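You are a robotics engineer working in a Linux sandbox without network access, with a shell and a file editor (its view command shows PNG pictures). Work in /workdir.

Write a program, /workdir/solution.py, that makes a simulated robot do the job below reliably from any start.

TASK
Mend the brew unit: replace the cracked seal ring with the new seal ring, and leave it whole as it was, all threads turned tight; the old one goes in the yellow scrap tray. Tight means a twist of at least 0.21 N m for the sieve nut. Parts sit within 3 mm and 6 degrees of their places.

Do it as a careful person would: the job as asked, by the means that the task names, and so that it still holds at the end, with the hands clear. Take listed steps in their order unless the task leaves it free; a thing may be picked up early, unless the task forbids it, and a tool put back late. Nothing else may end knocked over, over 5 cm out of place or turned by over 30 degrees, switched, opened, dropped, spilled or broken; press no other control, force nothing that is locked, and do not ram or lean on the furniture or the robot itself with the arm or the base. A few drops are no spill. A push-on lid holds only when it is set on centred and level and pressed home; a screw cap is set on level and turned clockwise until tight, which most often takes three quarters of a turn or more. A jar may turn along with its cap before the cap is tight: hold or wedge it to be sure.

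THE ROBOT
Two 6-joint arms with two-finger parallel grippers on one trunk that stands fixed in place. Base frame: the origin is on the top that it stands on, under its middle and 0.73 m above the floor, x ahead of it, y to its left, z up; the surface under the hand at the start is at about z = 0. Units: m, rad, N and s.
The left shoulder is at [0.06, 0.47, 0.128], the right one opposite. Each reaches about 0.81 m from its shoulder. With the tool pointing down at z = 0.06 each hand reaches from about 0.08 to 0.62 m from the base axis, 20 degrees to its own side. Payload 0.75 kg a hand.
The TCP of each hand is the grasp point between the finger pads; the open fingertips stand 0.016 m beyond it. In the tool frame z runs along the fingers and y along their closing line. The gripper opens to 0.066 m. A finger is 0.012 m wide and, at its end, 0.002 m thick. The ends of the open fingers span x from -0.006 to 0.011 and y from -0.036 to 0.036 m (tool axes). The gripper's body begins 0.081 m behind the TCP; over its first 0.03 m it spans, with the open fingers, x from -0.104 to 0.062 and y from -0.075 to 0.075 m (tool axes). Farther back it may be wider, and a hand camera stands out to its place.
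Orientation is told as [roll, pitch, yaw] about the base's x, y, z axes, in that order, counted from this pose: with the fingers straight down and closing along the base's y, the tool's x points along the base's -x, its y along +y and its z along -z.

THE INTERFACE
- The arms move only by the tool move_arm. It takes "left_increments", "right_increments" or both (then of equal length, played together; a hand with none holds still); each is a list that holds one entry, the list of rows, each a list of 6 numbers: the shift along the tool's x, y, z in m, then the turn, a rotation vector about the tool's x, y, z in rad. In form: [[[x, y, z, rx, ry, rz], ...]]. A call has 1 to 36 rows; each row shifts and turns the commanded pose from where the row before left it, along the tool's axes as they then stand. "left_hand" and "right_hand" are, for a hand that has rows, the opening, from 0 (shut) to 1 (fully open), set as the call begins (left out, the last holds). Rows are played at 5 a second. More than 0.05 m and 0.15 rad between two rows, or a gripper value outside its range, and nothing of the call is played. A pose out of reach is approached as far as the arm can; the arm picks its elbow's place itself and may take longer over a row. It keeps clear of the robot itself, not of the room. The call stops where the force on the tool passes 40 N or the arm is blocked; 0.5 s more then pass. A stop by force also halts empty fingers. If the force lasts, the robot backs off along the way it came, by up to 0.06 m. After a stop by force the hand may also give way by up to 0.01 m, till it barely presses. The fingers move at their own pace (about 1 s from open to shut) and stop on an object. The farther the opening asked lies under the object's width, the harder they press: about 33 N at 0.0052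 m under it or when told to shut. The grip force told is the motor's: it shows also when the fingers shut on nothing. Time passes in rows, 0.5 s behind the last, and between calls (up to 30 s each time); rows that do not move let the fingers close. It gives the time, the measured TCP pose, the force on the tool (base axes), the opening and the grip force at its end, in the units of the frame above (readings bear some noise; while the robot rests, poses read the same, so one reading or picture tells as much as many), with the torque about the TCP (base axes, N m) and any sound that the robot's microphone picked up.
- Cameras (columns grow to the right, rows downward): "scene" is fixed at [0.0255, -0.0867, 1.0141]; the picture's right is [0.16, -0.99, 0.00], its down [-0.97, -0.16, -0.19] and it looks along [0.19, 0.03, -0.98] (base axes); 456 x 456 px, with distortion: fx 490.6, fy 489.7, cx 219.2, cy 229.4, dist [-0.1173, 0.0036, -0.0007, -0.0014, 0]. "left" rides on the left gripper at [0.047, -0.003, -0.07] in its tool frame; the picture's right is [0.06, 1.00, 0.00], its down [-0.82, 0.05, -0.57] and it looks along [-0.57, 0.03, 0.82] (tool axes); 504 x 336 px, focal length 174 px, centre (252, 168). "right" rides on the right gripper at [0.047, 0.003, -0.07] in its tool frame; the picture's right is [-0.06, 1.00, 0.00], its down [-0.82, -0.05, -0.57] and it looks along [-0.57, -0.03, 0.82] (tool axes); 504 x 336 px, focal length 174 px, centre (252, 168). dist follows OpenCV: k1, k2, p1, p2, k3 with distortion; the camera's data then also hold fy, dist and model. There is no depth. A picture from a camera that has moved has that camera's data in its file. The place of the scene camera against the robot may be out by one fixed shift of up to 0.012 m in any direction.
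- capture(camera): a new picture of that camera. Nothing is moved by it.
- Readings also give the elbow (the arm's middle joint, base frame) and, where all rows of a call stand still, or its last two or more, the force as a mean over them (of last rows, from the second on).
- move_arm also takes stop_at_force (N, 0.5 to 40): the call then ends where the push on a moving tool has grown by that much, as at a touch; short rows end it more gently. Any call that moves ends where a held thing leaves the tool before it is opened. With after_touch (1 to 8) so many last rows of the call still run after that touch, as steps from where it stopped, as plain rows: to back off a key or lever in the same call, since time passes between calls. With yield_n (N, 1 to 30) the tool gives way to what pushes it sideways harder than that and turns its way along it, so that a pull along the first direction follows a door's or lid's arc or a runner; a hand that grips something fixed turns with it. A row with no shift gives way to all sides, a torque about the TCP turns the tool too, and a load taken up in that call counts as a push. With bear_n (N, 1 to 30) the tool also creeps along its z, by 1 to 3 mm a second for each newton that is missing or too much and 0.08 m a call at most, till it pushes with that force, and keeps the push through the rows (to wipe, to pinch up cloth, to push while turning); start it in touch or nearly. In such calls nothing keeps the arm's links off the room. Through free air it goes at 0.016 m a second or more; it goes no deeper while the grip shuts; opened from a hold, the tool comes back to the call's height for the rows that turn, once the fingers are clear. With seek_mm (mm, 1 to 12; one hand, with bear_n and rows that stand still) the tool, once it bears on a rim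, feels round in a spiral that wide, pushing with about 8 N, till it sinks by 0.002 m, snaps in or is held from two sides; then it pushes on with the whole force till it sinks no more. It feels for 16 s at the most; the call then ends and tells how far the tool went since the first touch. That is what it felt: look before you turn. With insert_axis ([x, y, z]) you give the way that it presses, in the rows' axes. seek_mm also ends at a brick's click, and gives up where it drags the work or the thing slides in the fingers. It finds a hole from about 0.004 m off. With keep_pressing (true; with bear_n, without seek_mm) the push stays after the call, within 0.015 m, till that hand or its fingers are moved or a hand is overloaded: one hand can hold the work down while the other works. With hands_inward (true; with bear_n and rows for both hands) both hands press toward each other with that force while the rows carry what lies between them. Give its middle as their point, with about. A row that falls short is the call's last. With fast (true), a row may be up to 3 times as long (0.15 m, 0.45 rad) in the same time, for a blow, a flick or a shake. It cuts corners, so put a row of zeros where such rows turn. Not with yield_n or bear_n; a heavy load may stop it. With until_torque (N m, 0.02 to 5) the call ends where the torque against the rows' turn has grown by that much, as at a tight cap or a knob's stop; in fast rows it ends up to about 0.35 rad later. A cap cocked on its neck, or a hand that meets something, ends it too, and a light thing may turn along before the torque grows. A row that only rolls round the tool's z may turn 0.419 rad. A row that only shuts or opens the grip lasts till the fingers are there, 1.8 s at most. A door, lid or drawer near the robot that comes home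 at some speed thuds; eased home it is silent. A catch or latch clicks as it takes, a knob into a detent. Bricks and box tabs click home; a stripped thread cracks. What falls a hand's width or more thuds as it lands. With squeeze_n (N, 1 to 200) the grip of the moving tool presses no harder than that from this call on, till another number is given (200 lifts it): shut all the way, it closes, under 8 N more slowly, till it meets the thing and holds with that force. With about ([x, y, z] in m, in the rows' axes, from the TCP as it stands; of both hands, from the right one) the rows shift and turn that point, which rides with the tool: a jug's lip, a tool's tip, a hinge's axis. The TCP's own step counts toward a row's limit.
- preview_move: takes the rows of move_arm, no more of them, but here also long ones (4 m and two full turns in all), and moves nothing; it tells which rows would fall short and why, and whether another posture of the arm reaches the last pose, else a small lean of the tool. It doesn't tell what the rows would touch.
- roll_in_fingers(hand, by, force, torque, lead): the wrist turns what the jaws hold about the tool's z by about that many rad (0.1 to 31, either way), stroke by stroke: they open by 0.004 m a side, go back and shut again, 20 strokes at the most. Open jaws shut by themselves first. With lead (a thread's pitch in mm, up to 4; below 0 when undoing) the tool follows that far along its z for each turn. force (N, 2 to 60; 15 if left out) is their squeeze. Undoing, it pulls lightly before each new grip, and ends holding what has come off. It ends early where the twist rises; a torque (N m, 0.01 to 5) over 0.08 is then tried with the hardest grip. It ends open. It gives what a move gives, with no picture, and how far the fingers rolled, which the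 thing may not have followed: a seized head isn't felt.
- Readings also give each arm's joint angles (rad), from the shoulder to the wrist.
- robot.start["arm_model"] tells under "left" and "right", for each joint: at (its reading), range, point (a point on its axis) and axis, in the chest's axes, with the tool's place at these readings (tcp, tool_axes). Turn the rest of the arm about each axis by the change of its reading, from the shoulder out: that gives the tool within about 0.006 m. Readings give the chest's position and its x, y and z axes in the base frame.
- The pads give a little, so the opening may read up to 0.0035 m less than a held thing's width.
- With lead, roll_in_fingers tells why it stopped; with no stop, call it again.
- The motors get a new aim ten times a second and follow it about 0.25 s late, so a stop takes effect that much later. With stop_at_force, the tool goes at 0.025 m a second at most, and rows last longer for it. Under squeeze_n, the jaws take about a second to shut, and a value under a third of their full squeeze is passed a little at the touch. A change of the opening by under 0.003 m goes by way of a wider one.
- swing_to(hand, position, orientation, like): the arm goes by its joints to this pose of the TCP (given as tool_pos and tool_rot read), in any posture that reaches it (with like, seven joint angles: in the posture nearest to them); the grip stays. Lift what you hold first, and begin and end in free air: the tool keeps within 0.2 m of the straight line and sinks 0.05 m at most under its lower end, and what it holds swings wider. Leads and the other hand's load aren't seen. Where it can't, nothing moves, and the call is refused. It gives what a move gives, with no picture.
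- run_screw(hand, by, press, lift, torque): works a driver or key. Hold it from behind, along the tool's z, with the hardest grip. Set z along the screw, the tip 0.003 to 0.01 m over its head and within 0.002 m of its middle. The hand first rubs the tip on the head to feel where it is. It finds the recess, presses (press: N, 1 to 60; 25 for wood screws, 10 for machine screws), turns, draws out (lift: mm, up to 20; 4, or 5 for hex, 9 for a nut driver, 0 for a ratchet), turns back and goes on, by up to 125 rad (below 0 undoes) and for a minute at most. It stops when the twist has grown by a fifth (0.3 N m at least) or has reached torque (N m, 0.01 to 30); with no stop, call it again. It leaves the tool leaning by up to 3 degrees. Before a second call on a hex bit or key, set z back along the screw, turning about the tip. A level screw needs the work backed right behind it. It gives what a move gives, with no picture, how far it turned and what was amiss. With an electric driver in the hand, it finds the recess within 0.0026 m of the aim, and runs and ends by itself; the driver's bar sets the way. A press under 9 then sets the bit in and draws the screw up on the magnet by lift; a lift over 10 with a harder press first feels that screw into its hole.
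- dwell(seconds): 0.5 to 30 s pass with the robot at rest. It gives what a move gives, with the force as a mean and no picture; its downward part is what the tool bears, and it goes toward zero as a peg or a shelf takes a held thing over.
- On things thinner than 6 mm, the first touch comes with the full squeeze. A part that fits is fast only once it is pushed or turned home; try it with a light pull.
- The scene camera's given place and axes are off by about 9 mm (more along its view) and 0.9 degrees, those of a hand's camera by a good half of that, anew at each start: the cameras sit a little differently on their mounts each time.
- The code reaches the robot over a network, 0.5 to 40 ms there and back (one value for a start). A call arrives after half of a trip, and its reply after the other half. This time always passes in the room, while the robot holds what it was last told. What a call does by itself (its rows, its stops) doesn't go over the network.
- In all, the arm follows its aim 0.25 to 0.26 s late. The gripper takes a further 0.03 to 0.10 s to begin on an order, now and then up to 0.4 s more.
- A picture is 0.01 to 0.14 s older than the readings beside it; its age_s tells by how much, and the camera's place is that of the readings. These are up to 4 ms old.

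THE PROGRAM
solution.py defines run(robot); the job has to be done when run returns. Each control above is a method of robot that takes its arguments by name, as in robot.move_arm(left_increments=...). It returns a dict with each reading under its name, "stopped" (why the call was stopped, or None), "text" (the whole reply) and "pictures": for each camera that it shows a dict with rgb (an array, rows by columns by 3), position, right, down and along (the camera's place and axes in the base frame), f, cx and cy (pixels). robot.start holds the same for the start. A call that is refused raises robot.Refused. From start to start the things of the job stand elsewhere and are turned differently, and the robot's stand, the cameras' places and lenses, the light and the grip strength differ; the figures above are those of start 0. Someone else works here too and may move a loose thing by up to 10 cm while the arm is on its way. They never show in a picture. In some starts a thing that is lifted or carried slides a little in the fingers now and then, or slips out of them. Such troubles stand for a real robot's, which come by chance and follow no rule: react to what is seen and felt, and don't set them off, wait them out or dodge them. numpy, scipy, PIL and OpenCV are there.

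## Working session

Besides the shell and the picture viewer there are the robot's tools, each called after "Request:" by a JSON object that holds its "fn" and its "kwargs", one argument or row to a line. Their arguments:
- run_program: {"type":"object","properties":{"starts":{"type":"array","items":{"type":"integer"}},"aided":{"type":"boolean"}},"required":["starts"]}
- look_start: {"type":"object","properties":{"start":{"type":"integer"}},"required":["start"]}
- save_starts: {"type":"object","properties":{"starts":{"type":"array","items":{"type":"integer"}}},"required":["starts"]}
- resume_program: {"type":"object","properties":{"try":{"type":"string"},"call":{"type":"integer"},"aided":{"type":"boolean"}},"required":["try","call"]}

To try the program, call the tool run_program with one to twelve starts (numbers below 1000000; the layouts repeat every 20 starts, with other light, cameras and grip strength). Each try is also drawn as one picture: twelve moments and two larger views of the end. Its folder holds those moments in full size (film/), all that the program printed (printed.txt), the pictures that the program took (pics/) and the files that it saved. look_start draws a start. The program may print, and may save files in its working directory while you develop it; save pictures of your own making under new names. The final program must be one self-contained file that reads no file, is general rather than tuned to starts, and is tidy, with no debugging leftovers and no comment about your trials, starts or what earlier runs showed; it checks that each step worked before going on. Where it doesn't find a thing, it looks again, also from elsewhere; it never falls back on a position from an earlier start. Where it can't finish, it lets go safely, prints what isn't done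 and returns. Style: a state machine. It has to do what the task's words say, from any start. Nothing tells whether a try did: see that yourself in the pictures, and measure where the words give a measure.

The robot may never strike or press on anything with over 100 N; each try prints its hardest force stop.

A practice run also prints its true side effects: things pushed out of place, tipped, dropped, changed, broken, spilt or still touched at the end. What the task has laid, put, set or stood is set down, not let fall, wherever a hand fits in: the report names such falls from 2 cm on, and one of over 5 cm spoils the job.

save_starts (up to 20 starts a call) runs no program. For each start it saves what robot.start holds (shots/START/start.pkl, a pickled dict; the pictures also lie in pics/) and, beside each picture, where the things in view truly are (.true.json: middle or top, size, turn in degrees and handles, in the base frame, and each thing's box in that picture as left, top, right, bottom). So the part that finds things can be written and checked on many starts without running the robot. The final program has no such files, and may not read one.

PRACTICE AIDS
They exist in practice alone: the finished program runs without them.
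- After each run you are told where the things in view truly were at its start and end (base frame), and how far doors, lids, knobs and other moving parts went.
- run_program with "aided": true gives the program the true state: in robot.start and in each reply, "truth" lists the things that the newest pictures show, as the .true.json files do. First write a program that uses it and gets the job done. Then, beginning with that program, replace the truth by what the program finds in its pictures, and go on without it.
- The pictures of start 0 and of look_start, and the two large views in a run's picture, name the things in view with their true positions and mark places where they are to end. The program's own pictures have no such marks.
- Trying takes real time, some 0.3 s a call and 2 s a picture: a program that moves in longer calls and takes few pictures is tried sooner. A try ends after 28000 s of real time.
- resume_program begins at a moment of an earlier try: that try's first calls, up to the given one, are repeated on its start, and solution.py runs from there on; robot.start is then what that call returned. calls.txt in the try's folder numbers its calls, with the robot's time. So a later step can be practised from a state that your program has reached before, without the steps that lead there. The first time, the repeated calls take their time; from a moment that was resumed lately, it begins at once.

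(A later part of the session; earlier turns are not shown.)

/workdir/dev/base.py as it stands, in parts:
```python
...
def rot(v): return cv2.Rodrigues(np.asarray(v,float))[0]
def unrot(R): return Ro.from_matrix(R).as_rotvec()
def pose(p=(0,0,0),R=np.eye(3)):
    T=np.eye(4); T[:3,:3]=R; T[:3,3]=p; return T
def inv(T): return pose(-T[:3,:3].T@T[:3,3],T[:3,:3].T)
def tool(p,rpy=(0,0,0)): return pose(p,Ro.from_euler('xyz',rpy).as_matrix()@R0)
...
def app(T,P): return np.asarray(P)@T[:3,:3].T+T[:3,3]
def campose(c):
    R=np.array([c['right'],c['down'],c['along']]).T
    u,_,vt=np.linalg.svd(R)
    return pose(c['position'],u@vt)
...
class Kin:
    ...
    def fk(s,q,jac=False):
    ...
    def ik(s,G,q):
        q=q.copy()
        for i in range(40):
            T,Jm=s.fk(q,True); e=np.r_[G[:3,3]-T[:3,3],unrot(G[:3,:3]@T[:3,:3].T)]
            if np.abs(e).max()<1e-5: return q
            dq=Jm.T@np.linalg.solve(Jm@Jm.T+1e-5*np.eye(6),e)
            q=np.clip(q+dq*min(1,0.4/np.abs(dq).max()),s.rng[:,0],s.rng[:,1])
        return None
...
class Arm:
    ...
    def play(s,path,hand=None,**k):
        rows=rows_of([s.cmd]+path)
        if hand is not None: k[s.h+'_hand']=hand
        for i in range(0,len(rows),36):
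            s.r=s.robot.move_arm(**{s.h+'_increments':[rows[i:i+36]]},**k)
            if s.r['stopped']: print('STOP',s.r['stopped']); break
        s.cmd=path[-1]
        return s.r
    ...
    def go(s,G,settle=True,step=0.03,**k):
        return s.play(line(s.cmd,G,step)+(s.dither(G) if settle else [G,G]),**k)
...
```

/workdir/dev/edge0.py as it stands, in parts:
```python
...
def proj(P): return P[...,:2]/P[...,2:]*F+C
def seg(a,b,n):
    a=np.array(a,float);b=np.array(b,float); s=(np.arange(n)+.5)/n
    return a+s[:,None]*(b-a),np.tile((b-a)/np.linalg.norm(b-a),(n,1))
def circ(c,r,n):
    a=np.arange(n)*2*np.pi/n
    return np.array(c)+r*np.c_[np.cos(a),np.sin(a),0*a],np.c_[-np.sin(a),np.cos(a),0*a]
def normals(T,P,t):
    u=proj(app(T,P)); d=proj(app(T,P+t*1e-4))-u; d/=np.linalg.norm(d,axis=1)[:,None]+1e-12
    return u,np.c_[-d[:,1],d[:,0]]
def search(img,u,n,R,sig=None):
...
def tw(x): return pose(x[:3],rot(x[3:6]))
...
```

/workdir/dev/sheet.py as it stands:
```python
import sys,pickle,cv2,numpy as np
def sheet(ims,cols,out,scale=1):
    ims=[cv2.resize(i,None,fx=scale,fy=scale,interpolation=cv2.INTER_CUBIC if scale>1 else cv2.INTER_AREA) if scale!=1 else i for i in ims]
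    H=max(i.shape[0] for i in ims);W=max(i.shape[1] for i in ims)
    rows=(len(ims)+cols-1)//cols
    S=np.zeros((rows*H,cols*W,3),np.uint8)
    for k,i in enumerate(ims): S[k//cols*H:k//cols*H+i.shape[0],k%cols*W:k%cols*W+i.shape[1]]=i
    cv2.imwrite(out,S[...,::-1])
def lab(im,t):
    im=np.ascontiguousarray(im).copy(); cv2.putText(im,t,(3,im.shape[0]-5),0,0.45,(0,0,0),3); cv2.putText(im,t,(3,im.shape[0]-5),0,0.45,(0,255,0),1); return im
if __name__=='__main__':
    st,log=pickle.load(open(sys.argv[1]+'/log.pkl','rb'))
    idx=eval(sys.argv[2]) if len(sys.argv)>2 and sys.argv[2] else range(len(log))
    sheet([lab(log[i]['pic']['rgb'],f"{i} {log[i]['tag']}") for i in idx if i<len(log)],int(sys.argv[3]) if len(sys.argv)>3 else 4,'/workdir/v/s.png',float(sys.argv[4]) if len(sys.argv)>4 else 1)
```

View /workdir/v/s.png

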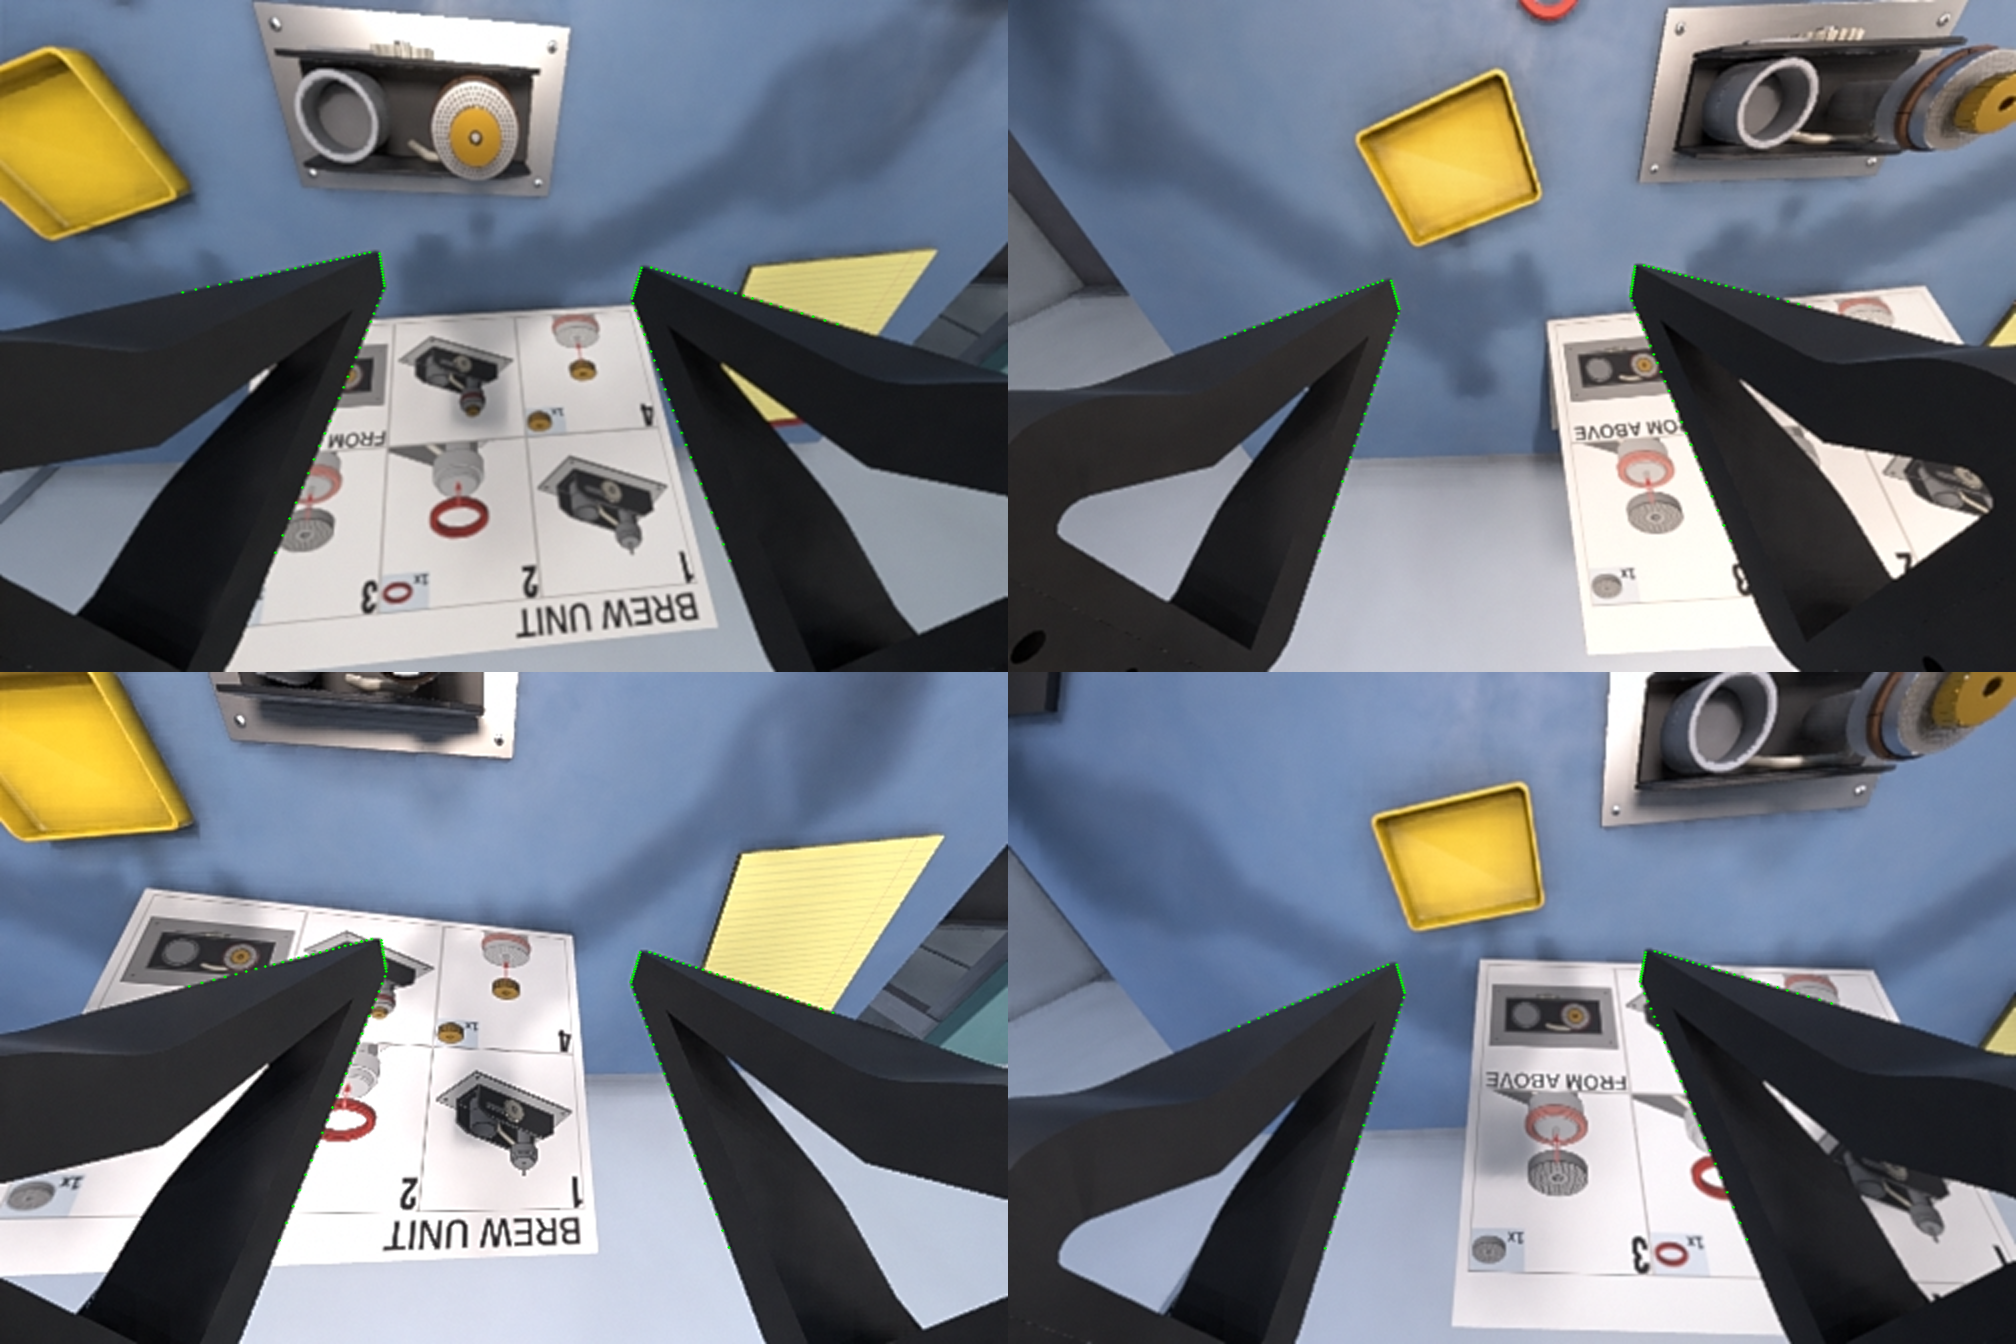

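```bash
cd /workdir; cat > dev/t4.py <<'E'
from edge0 import *
views=pickle.load(open('/workdir/dev/views.pkl','rb')); mounts=pickle.load(open('/workdir/dev/mounts.pkl','rb'))
for s in (0,3,8,16):
    st,log=pickle.load(open(f'/workdir/runs/004_start{s}/log.pkl','rb')); kin=Kin(st,'left')
    V=[v for v in views if v[0]==s and v[1] not in (18,19)]
    Q=[kin.ik(tool(log[i]['r']['left_tool_pos'],log[i]['r']['left_tool_rot']),np.array(log[i]['r']['left_joint angles'])[J]) for _,i,T,n in V]
    Q2=[np.array(log[i]['r']['left_joint angles'])[J] for _,i,T,n in V]
    print('q diff',np.abs(np.array(Q)-Q2).max(0))
    def res(x):
        out=[]
        for (_,i,T,n),q in zip(V,Q):
            T=T.copy(); T[:3,3]*=1+x[6]
            Tt=pose(n+x[7:10])@inv(T)@inv(mounts[s,'left'])@pose(np.r_[x[10:12],0]); Tm=kin.fk(q+x[:6])
            out.append(np.r_[(Tt[:3,3]-Tm[:3,3])*1000,np.degrees(unrot(Tt[:3,:3]@Tm[:3,:3].T))*3])
        return np.array(out)
    for pr in (1e5,100):
        r=least_squares(lambda x:np.r_[res(x).ravel(),x[7:10]*pr],np.zeros(12),loss='soft_l1',x_scale=.01)
        print(s,np.degrees(r.x[:6]).round(2),r.x[6:],res(r.x).std(0))
    print(res(r.x).round(1))
# backlash
g=np.array([60.74,-153.53,69.93,3,-89.91,68.75,25.71,21.25,14.31,24.99,109.62])/1000
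def model(g):
    px,py0,py1,pz,cy,cz,cro,cri,nr,sr,sz=g
    parts=[seg([-px,py0,pz],[-px,py1,pz],40),seg([px,py0,pz],[px,py1,pz],40),seg([-px,py0,pz],[px,py0,pz],24),seg([-px,py1,pz],[px,py1,pz],24),circ([0,cy,cz],cro,36),circ([0,cy,cz],cri,36),circ([0,0,0.1255],nr,36),circ([0,0,sz],sr,36)]
    return np.vstack([p[0] for p in parts]),np.vstack([p[1] for p in parts])
P,t=model(g)
st,log=pickle.load(open(f'/workdir/runs/003_start0/log.pkl','rb')); kin=Kin(st,'left'); n=np.array([.26,.09,0])
for tag,rows,r,p in log[2:]:
    Tc=campose(p); Tc=pose(Tc[:3,3]+[.007,.001,-.003],rot(np.radians([3.3,-1.9,-1]))@Tc[:3,:3]); Tc=inv(Tc)@pose(n); img=np.sqrt(p['rgb'].astype(np.float32)/255)*255
    for R in (3,2,2):
        u,nn=normals(Tc,P,t); v,ok=search(img,u,nn,R)
        x=least_squares(lambda x:((proj(app(tw(x)@Tc,P[ok]))-v[ok])*nn[ok]).sum(1),np.zeros(6),loss='cauchy',f_scale=R/5,x_scale=.01,max_nfev=10).x; Tc=tw(x)@Tc
    Tt=pose(n)@inv(Tc)@inv(mounts[0,'left']); Tr=tool(r['left_tool_pos'],r['left_tool_rot'])
    print(tag,(Tt[:3,3]*1000).round(1),((Tt[:3,3]-Tr[:3,3])*1000).round(1),np.degrees(unrot(Tt[:3,:3]@Tr[:3,:3].T)).round(2),((inv(Tr)@campose(p))[:3,3]*1000).round(1))
E
time python3 dev/t4.py
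```

```text
q diff [0.0017 0.0016 0.0028 0.0022 0.0021 0.0012]
0 [ 0.35  1.03 -1.34 -2.82  2.17 -0.54] [-0.012  -0.      0.     -0.     -0.0004 -0.0003] [0.421  0.4931 0.8072 0.3845 0.5021 0.3087]
0 [ 1.16  0.06 -0.21 -2.77  2.03  0.26] [-0.0126 -0.0078  0.0015  0.0015 -0.0006 -0.0002] [0.3182 0.3213 0.3838 0.3431 0.3592 0.3234]
[[ 0.2 -0.8 -0.1  0.4  0.2 -0. ]
 [-0.   0.6  0.8 -0.8 -0.1 -0.2]
 [ 0.1 -0.   0.1  0.3  0.2 -0.1]
 [ 0.2 -0.1  0.3 -0.2 -0.1 -0.2]
 [-0.5  0.   0.2  0.  -0.6  0.5]
 [ 0.1  0.  -0.2 -0.1  0.2 -0.6]
 [-0.2 -0.1 -0.3  0.3  0.1  0.4]
 [ 0.3  0.1 -0.9  0.3  0.8  0.2]
 [ 0.6 -0.1 -0.1 -0.3  0.2 -0.2]
 [-0.5 -0.2 -0.1 -0.3 -0.4  0.4]
 [ 0.2  0.2  0.1  0.2 -0.1 -0.4]
 [-0.4  0.2  0.1 -0.1 -0.3  0.2]]
q diff [0.0018 0.0017 0.0021 0.0016 0.0021 0.0018]
3 [-0.52  1.07 -1.37 -1.21  3.19 -1.29] [-0.0136 -0.      0.     -0.     -0.0003 -0.0002] [0.3507 0.6099 0.8896 0.4969 0.64   0.3434]
3 [ 0.36 -0.21  0.08 -1.14  3.04 -0.41] [-0.0124 -0.0095  0.0012  0.0023 -0.0007 -0.0001] [0.1985 0.371  0.3289 0.3716 0.4705 0.3443]
[[-0.1 -0.3  0.5  0.2  0.   0.2]
 [ 0.3 -0.1  0.1  0.1  0.4  0. ]
 [-0.   0.1  0.3  0.1 -0.3 -0.2]
 [ 0.3  0.1 -0.  -0.1 -0.  -0.7]
 [ 0.  -0.3 -0.  -0.   0.2 -0.1]
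 [-0.1 -0.   0.1 -0.   0.1  0.1]
 [ 0.1  0.9 -0.5 -1.1  0.6  0.2]
 [-0.1 -0.7 -0.8  0.5  0.9  0.7]
 [ 0.1  0.3 -0.   0.1 -0.8 -0.4]
 [-0.4 -0.1  0.2 -0.2 -0.6  0.2]
 [ 0.1  0.   0.1  0.1  0.1 -0.2]
 [-0.2  0.1  0.  -0.4 -0.3  0.1]]
q diff [0.0013 0.001  0.0016 0.0014 0.0015 0.002 ]
8 [-0.56 -1.05  1.17  2.19 -1.62 -6.07] [-0.014  -0.     -0.      0.     -0.0006 -0.0003] [0.4166 0.5012 0.6513 0.3669 0.3642 0.4065]
8 [-0.16 -0.93  0.61  2.2  -1.23 -5.64] [-0.0191 -0.0017 -0.0028  0.0034 -0.      0.0001] [0.3759 0.3204 0.5354 0.3856 0.3397 0.3569]
[[ 0.5 -0.3  0.4  0.4 -0.2  0.5]
 [ 0.3  0.3  0.9 -0.6 -0.3  0.3]
 [ 0.7  0.1  0.2 -0.4  0.1 -0.4]
 [ 0.3 -0.2  0.3 -0.1  0.3 -0.6]
 [-0.3 -0.4 -0.1  0.1  0.  -0.3]
 [-0.1  0.  -0.1 -0.3  0.4 -0.1]
 [-0.1  0.  -0.3  0.4  0.2  0.2]
 [ 0.2  0.1 -1.1  0.6  1.   0.5]
 [-0.1  0.7 -1.  -0.4  0.1  0.1]
 [-0.5  0.3  0.1 -0.6 -0.1  0.4]
 [-0.6 -0.2  0.   0.2 -0.2 -0.2]
 [-0.2 -0.4  0.3  0.1 -0.3 -0.2]]
q diff [0.0018 0.0016 0.0017 0.0018 0.0022 0.0016]
16 [-1.18 -0.37  0.45  2.19  0.15 -2.06] [-0.0167 -0.     -0.     -0.     -0.0004 -0.0007] [0.6204 0.3684 0.3801 0.2636 0.614  0.2857]
16 [-0.3  -0.43  0.81  2.23 -0.21 -1.21] [-0.0156 -0.0054 -0.003  -0.0018 -0.0005 -0.0002] [0.3529 0.3104 0.3663 0.2949 0.5015 0.3054]
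[[ 0.5 -0.6 -0.2  0.6  0.1 -0.1]
 [-0.2  0.3  0.6  0.2 -0.6 -0.1]
 [ 0.5  0.1 -0.3 -0.1  0.2 -0.2]
 [ 0.1 -0.3  0.2  0.  -0.2 -0.2]
 [ 0.1 -0.1  0.  -0.1  0.1 -0. ]
 [-0.1  0.  -0.5 -0.2  0.3  0. ]
 [-0.2 -0.  -0.5  0.4  0.7  0.4]
 [ 0.3  0.  -0.2 -0.1  1.2  0.5]
 [ 0.5  0.2 -0.2 -0.6 -0.4 -0.7]
 [-0.3 -0.5  0.2 -0.1 -0.5  0.2]
 [-0.4  0.4  0.4 -0.1 -0.1  0.2]
 [-0.6  0.3  0.5 -0.  -0.5  0.1]]
down [242.5  99.2 184.8] [5.3 4.6 2.9] [ 2.82 -1.78 -1.2 ] [ 47.1  -4.1 -68.9]
zero [242.6  99.4 184.7] [5.5 4.7 2.8] [ 2.8  -1.72 -1.21] [ 47.1  -4.  -69. ]
zero [242.4  99.6 184.8] [5.3 4.8 2.8] [ 2.84 -1.64 -1.19] [ 47.   -4.1 -69. ]
zero [242.4  99.5 184.9] [5.4 4.6 2.9] [ 2.88 -1.64 -1.19] [ 47.   -4.1 -69.1]
ax0+1 [241.1  99.1 184.8] [5.2 4.8 3. ] [ 2.76 -1.68 -1.23] [ 46.9  -3.7 -69.4]
ax0+1 [238.9  98.2 184.9] [5.2 4.7 2.9] [ 2.82 -1.71 -1.14] [ 47.1  -4.2 -69. ]
ax0+1 [236.9  98.4 185. ] [5.1 4.7 3.1] [ 2.79 -1.69 -1.28] [ 47.1  -3.9 -69.3]
ax0+1 [236.   98.  184.5] [5.5 4.9 3. ] [ 2.84 -1.7  -1.22] [ 47.   -4.  -69.1]
ax0+1 [233.6  96.9 184.4] [5.5 4.5 2.7] [ 2.74 -1.76 -1.22] [ 47.2  -4.  -68.7]
ax0+1 [231.9  96.8 184.4] [5.3 4.4 3. ] [ 2.86 -1.74 -1.17] [ 47.3  -4.1 -69. ]
ax0-1 [231.8  97.  184.5] [5.2 4.5 3. ] [ 2.83 -1.77 -1.17] [ 47.3  -4.1 -69. ]
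ax0-1 [231.8  96.9 184.6] [5.2 4.3 3. ] [ 2.81 -1.79 -1.21] [ 47.2  -4.1 -68.9]
ax0-1 [234.2  98.2 184.6] [5.5 4.7 3.2] [ 2.78 -1.7  -1.19] [ 47.   -4.2 -69.4]
ax0-1 [235.4  98.7 184.8] [5.2 4.9 2.8] [ 2.76 -1.72 -1.27] [ 47.7  -3.8 -69.1]
ax0-1 [237.   99.2 185.3] [5.2 4.5 3.2] [ 2.81 -1.72 -1.27] [ 47.1  -4.  -69. ]
ax0-1 [239.5  99.  187.2] [5.3 4.6 3. ] [ 2.85 -1.67 -1.18] [ 47.4  -4.2 -69. ]
ax0-1 [241.5  99.9 187.3] [5.6 4.8 3. ] [ 2.79 -1.64 -1.13] [ 47.2  -4.2 -69.1]
ax0-1 [242.8 100.5 187.6] [4.9 4.6 3.2] [ 2.86 -1.78 -1.19] [ 47.5  -4.1 -69.2]
ax0-1 [244.8 100.3 189.8] [5.1 4.9 3.1] [ 2.84 -1.71 -1.1 ] [ 47.2  -3.9 -69. ]
ax0-1 [246.8 100.  189.2] [5.2 4.4 3.1] [ 2.93 -1.67 -1.16] [ 47.3  -4.4 -68.9]
ax0-1 [248.4  99.8 189.1] [5.4 4.6 2.9] [ 2.84 -1.62 -1.2 ] [ 47.3  -4.  -68.9]
ax0-1 [249.8  99.9 189.8] [4.8 5.  3.1] [ 2.81 -1.75 -1.16] [ 47.3  -3.9 -68.8]
ax0+1 [250.1  99.7 189.7] [5.  4.9 2.8] [ 2.88 -1.73 -1.16] [ 47.3  -4.  -68.8]
ax0+1 [249.7  99.5 189.8] [5.  5.  2.9] [ 2.91 -1.77 -1.14] [ 47.2  -4.  -68.8]
ax0+1 [248.7  99.  189.7] [5.1 4.9 3. ] [ 2.8  -1.72 -1.14] [ 47.3  -4.  -69.1]
ax0+1 [247.7  98.2 189.7] [5.4 4.8 2.9] [ 2.89 -1.73 -1.18] [ 47.1  -4.  -68.8]
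ax0+1 [245.7  97.3 189.4] [5.5 4.5 2.7] [ 2.88 -1.62 -1.16] [ 47.2  -4.2 -68.9]
ax0+1 [243.3  98.1 187.6] [5.1 5.1 3. ] [ 2.8  -1.67 -1.22] [ 47.4  -3.8 -69.1]
ax1+1 [242.7  99.  185.6] [5.3 4.6 3. ] [ 2.84 -1.67 -1.2 ] [ 47.2  -3.9 -68.9]
ax1+1 [241.7 101.2 183.3] [5.  4.8 2.9] [ 2.86 -1.73 -1.24] [ 47.3  -3.9 -69. ]
ax1+1 [240.9 103.2 183.4] [5.1 4.7 3.3] [ 2.82 -1.75 -1.16] [ 47.3  -4.2 -69.5]
ax1+1 [241.8 104.3 183.3] [5.2 4.8 2.7] [ 2.76 -1.71 -1.27] [ 47.2  -4.  -68.9]
ax1+1 [242.3 107.4 183.8] [5.4 4.9 2.9] [ 2.9  -1.66 -1.21] [ 47.   -4.  -69.1]
ax1+1 [242.  109.5 184.5] [5.3 5.1 3.1] [ 2.82 -1.63 -1.27] [ 47.3  -3.6 -68.9]
ax1-1 [242.  109.4 184.5] [5.3 4.9 3. ] [ 2.93 -1.61 -1.25] [ 47.3  -3.7 -68.9]
ax1-1 [242.1 109.  185.4] [5.3 4.6 3.2] [ 2.97 -1.59 -1.16] [ 47.2  -4.1 -69.3]
ax1-1 [242.7 107.1 188.4] [5.4 4.6 2.8] [ 2.86 -1.61 -1.16] [ 47.   -4.4 -68.7]
ax1-1 [242.1 105.2 189.5] [5.3 4.8 3.3] [ 2.84 -1.64 -1.23] [ 47.2  -4.  -69.1]
ax1-1 [242.5 103.3 189. ] [5.1 4.8 3.1] [ 2.85 -1.63 -1.17] [ 47.5  -4.  -69.1]
ax1-1 [243.4 100.1 189.3] [5.5 4.5 3. ] [ 2.84 -1.58 -1.17] [ 47.1  -4.  -69.2]
ax1-1 [242.5  98.2 189.9] [5.2 4.8 3. ] [ 2.85 -1.64 -1.2 ] [ 47.2  -3.9 -68.8]
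ax1-1 [242.2  95.4 190.1] [5.4 4.6 2.9] [ 2.84 -1.64 -1.1 ] [ 47.   -4.1 -69.2]
ax1-1 [242.4  94.7 189.7] [5.2 4.6 3. ] [ 2.87 -1.65 -1.2 ] [ 47.2  -4.  -69. ]
ax1-1 [242.9  92.8 189.5] [5.3 4.6 3.1] [ 2.82 -1.63 -1.06] [ 47.1  -4.  -69. ]
ax1-1 [242.1  90.8 189.1] [5.2 4.4 3.4] [ 2.9  -1.7  -1.09] [ 47.   -4.3 -69.2]
ax1-1 [242.9  88.9 189.1] [5.3 4.3 3.1] [ 2.84 -1.64 -1.19] [ 47.1  -4.1 -69. ]
ax1+1 [242.7  88.9 189.1] [5.3 4.4 3. ] [ 2.81 -1.65 -1.17] [ 47.1  -4.2 -68.9]
ax1+1 [242.3  89.2 189. ] [5.1 4.4 3.3] [ 2.8  -1.78 -1.18] [ 47.2  -4.1 -68.9]
ax1+1 [241.3  91.3 185.6] [5.1 4.6 3.3] [ 2.84 -1.7  -1.19] [ 47.2  -3.8 -69.1]
ax1+1 [240.9  92.2 183.9] [5.1 4.5 3.1] [ 2.9  -1.72 -1.21] [ 47.2  -4.1 -69.1]
ax1+1 [240.3  94.3 183.3] [5.1 4.7 3.1] [ 2.86 -1.72 -1.18] [ 47.3  -3.8 -69.2]
ax1+1 [240.8  96.6 183.4] [5.2 4.6 3.1] [ 2.92 -1.76 -1.15] [ 47.1  -4.3 -68.9]
ax2+1 [241.   96.8 182.4] [5.2 4.8 2.9] [ 2.8  -1.7  -1.21] [ 47.4  -4.1 -68.8]
ax2+1 [241.1  96.2 181.6] [5.1 4.8 2.9] [ 2.81 -1.68 -1.16] [ 47.3  -3.8 -69. ]
ax2+1 [240.8  96.4 180.3] [5.  4.3 3.1] [ 2.86 -1.77 -1.16] [ 47.5  -4.3 -69.1]
ax2+1 [241.3  96.6 178.9] [5.  4.8 2.6] [ 2.82 -1.72 -1.19] [ 47.2  -4.  -68.9]
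ax2+1 [241.9  97.1 176.5] [5.3 4.6 2.9] [ 2.88 -1.68 -1.22] [ 47.1  -4.1 -69.1]
ax2+1 [241.7  97.4 174.5] [5.1 4.6 2.9] [ 2.83 -1.74 -1.24] [ 47.   -4.  -69.2]
ax2-1 [241.8  97.5 174.5] [5.2 4.7 2.8] [ 2.81 -1.73 -1.25] [ 47.   -3.9 -69.1]
ax2-1 [241.4  98.7 174.7] [5.  4.5 2.8] [ 2.78 -1.7  -1.27] [ 47.6  -4.1 -69. ]
ax2-1 [241.   99.5 175.1] [4.8 4.8 2.8] [ 2.79 -1.67 -1.22] [ 47.6  -4.  -69.1]
ax2-1 [240.7  99.9 176.5] [5.3 4.6 3.1] [ 2.89 -1.69 -1.26] [ 47.1  -4.2 -69.2]
ax2-1 [241.   99.2 179.8] [5.3 4.8 3.1] [ 2.81 -1.67 -1.21] [ 47.   -3.8 -69.1]
ax2-1 [240.8  99.7 180.7] [5.3 4.6 2.9] [ 2.87 -1.67 -1.22] [ 47.   -4.2 -68.8]
ax2-1 [240.8  99.7 182.9] [5.2 4.6 2.9] [ 2.78 -1.73 -1.16] [ 47.2  -4.  -69.1]
ax2-1 [240.8  99.5 184.6] [5.1 4.7 3.2] [ 2.85 -1.74 -1.16] [ 47.3  -3.9 -69.2]
ax2-1 [240.8  99.8 186.4] [5.1 4.8 2.7] [ 2.87 -1.7  -1.1 ] [ 47.4  -4.1 -68.8]
ax2-1 [241.   99.4 189.1] [5.2 4.9 3.2] [ 2.87 -1.74 -1.06] [ 47.   -3.9 -69. ]
ax2-1 [241.4  99.2 191.1] [5.5 5.  3. ] [ 2.76 -1.6  -1.07] [ 47.1  -4.  -69.2]
ax2-1 [240.9  99.8 192.4] [5.3 4.8 3.2] [ 2.83 -1.65 -1.08] [ 47.   -4.1 -69. ]
ax2+1 [241.2  99.4 192.6] [5.5 4.6 3.1] [ 2.91 -1.62 -1.03] [ 47.   -4.1 -69.1]
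ax2+1 [241.1  99.  192.7] [5.3 4.7 3. ] [ 2.87 -1.71 -1.05] [ 46.9  -4.  -69.1]
ax2+1 [241.7  97.9 192.6] [5.1 4.7 2.9] [ 2.8  -1.74 -1.05] [ 47.4  -4.  -69.1]
ax2+1 [242.2  97.  191.7] [5.3 4.6 3.1] [ 2.84 -1.61 -1.05] [ 47.1  -4.1 -69.2]
ax2+1 [241.9  97.6 190. ] [5.3 4.9 3.1] [ 2.79 -1.69 -1.13] [ 47.   -3.8 -69. ]
ax2+1 [241.9  97.4 188.1] [5.3 4.7 2.7] [ 2.82 -1.7  -1.1 ] [ 47.   -3.8 -68.9]
real	0m4.236s
user	0m4.301s
sys	0m0.078s
```

```bash
cd /workdir; cat > solution.py <<'E'
import sys; sys.path.insert(0,'/workdir/dev')
from base import *
def run(robot):
    log=[]
    for h,sg in (('left',1),('right',-1)):
      L=Arm(robot,h,log)
      for p in ([0.22,0.12*sg,0.2],[0.12,0.25*sg,0.1]):
        if p[2]<.15: L.go(tool(p[:2]+[0.2]),settle=False)
        L.go(tool(p),settle=False); q0=L.kin.ik(L.cmd,L.q())
        for amp,n in ((0.04,4),(0.02,1),(0.02,6)):
            E=[];Tq=[]
            for s in (1,-1,1,-1):
                qa=L.kin.ik(L.cmd,L.q()); qb=q0+s*amp*np.array([1,-1,1,1,1,1])
                L.play([L.kin.fk(qa+(qb-qa)*k/n) for k in list(range(1,n+1))+[n,n]])
                qm=L.kin.ik(L.T(),L.q()); E.append(qb-qm)
                Tq.append(L.kin.fk(qm,True)[1].T@np.r_[L.r[h+'_mean force'],L.r[h+'_wrist_torque']])
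            E=np.array(E)*1000;Tq=np.array(Tq)
            print(h,p[2],amp,n,'d',((E[0]+E[2]-E[1]-E[3])/4).round(1),'b',E.mean(0).round(1),'tau',((Tq[0]+Tq[2]-Tq[1]-Tq[3])/4).round(2),Tq.mean(0).round(2))
E
```

```text
(no output)
```

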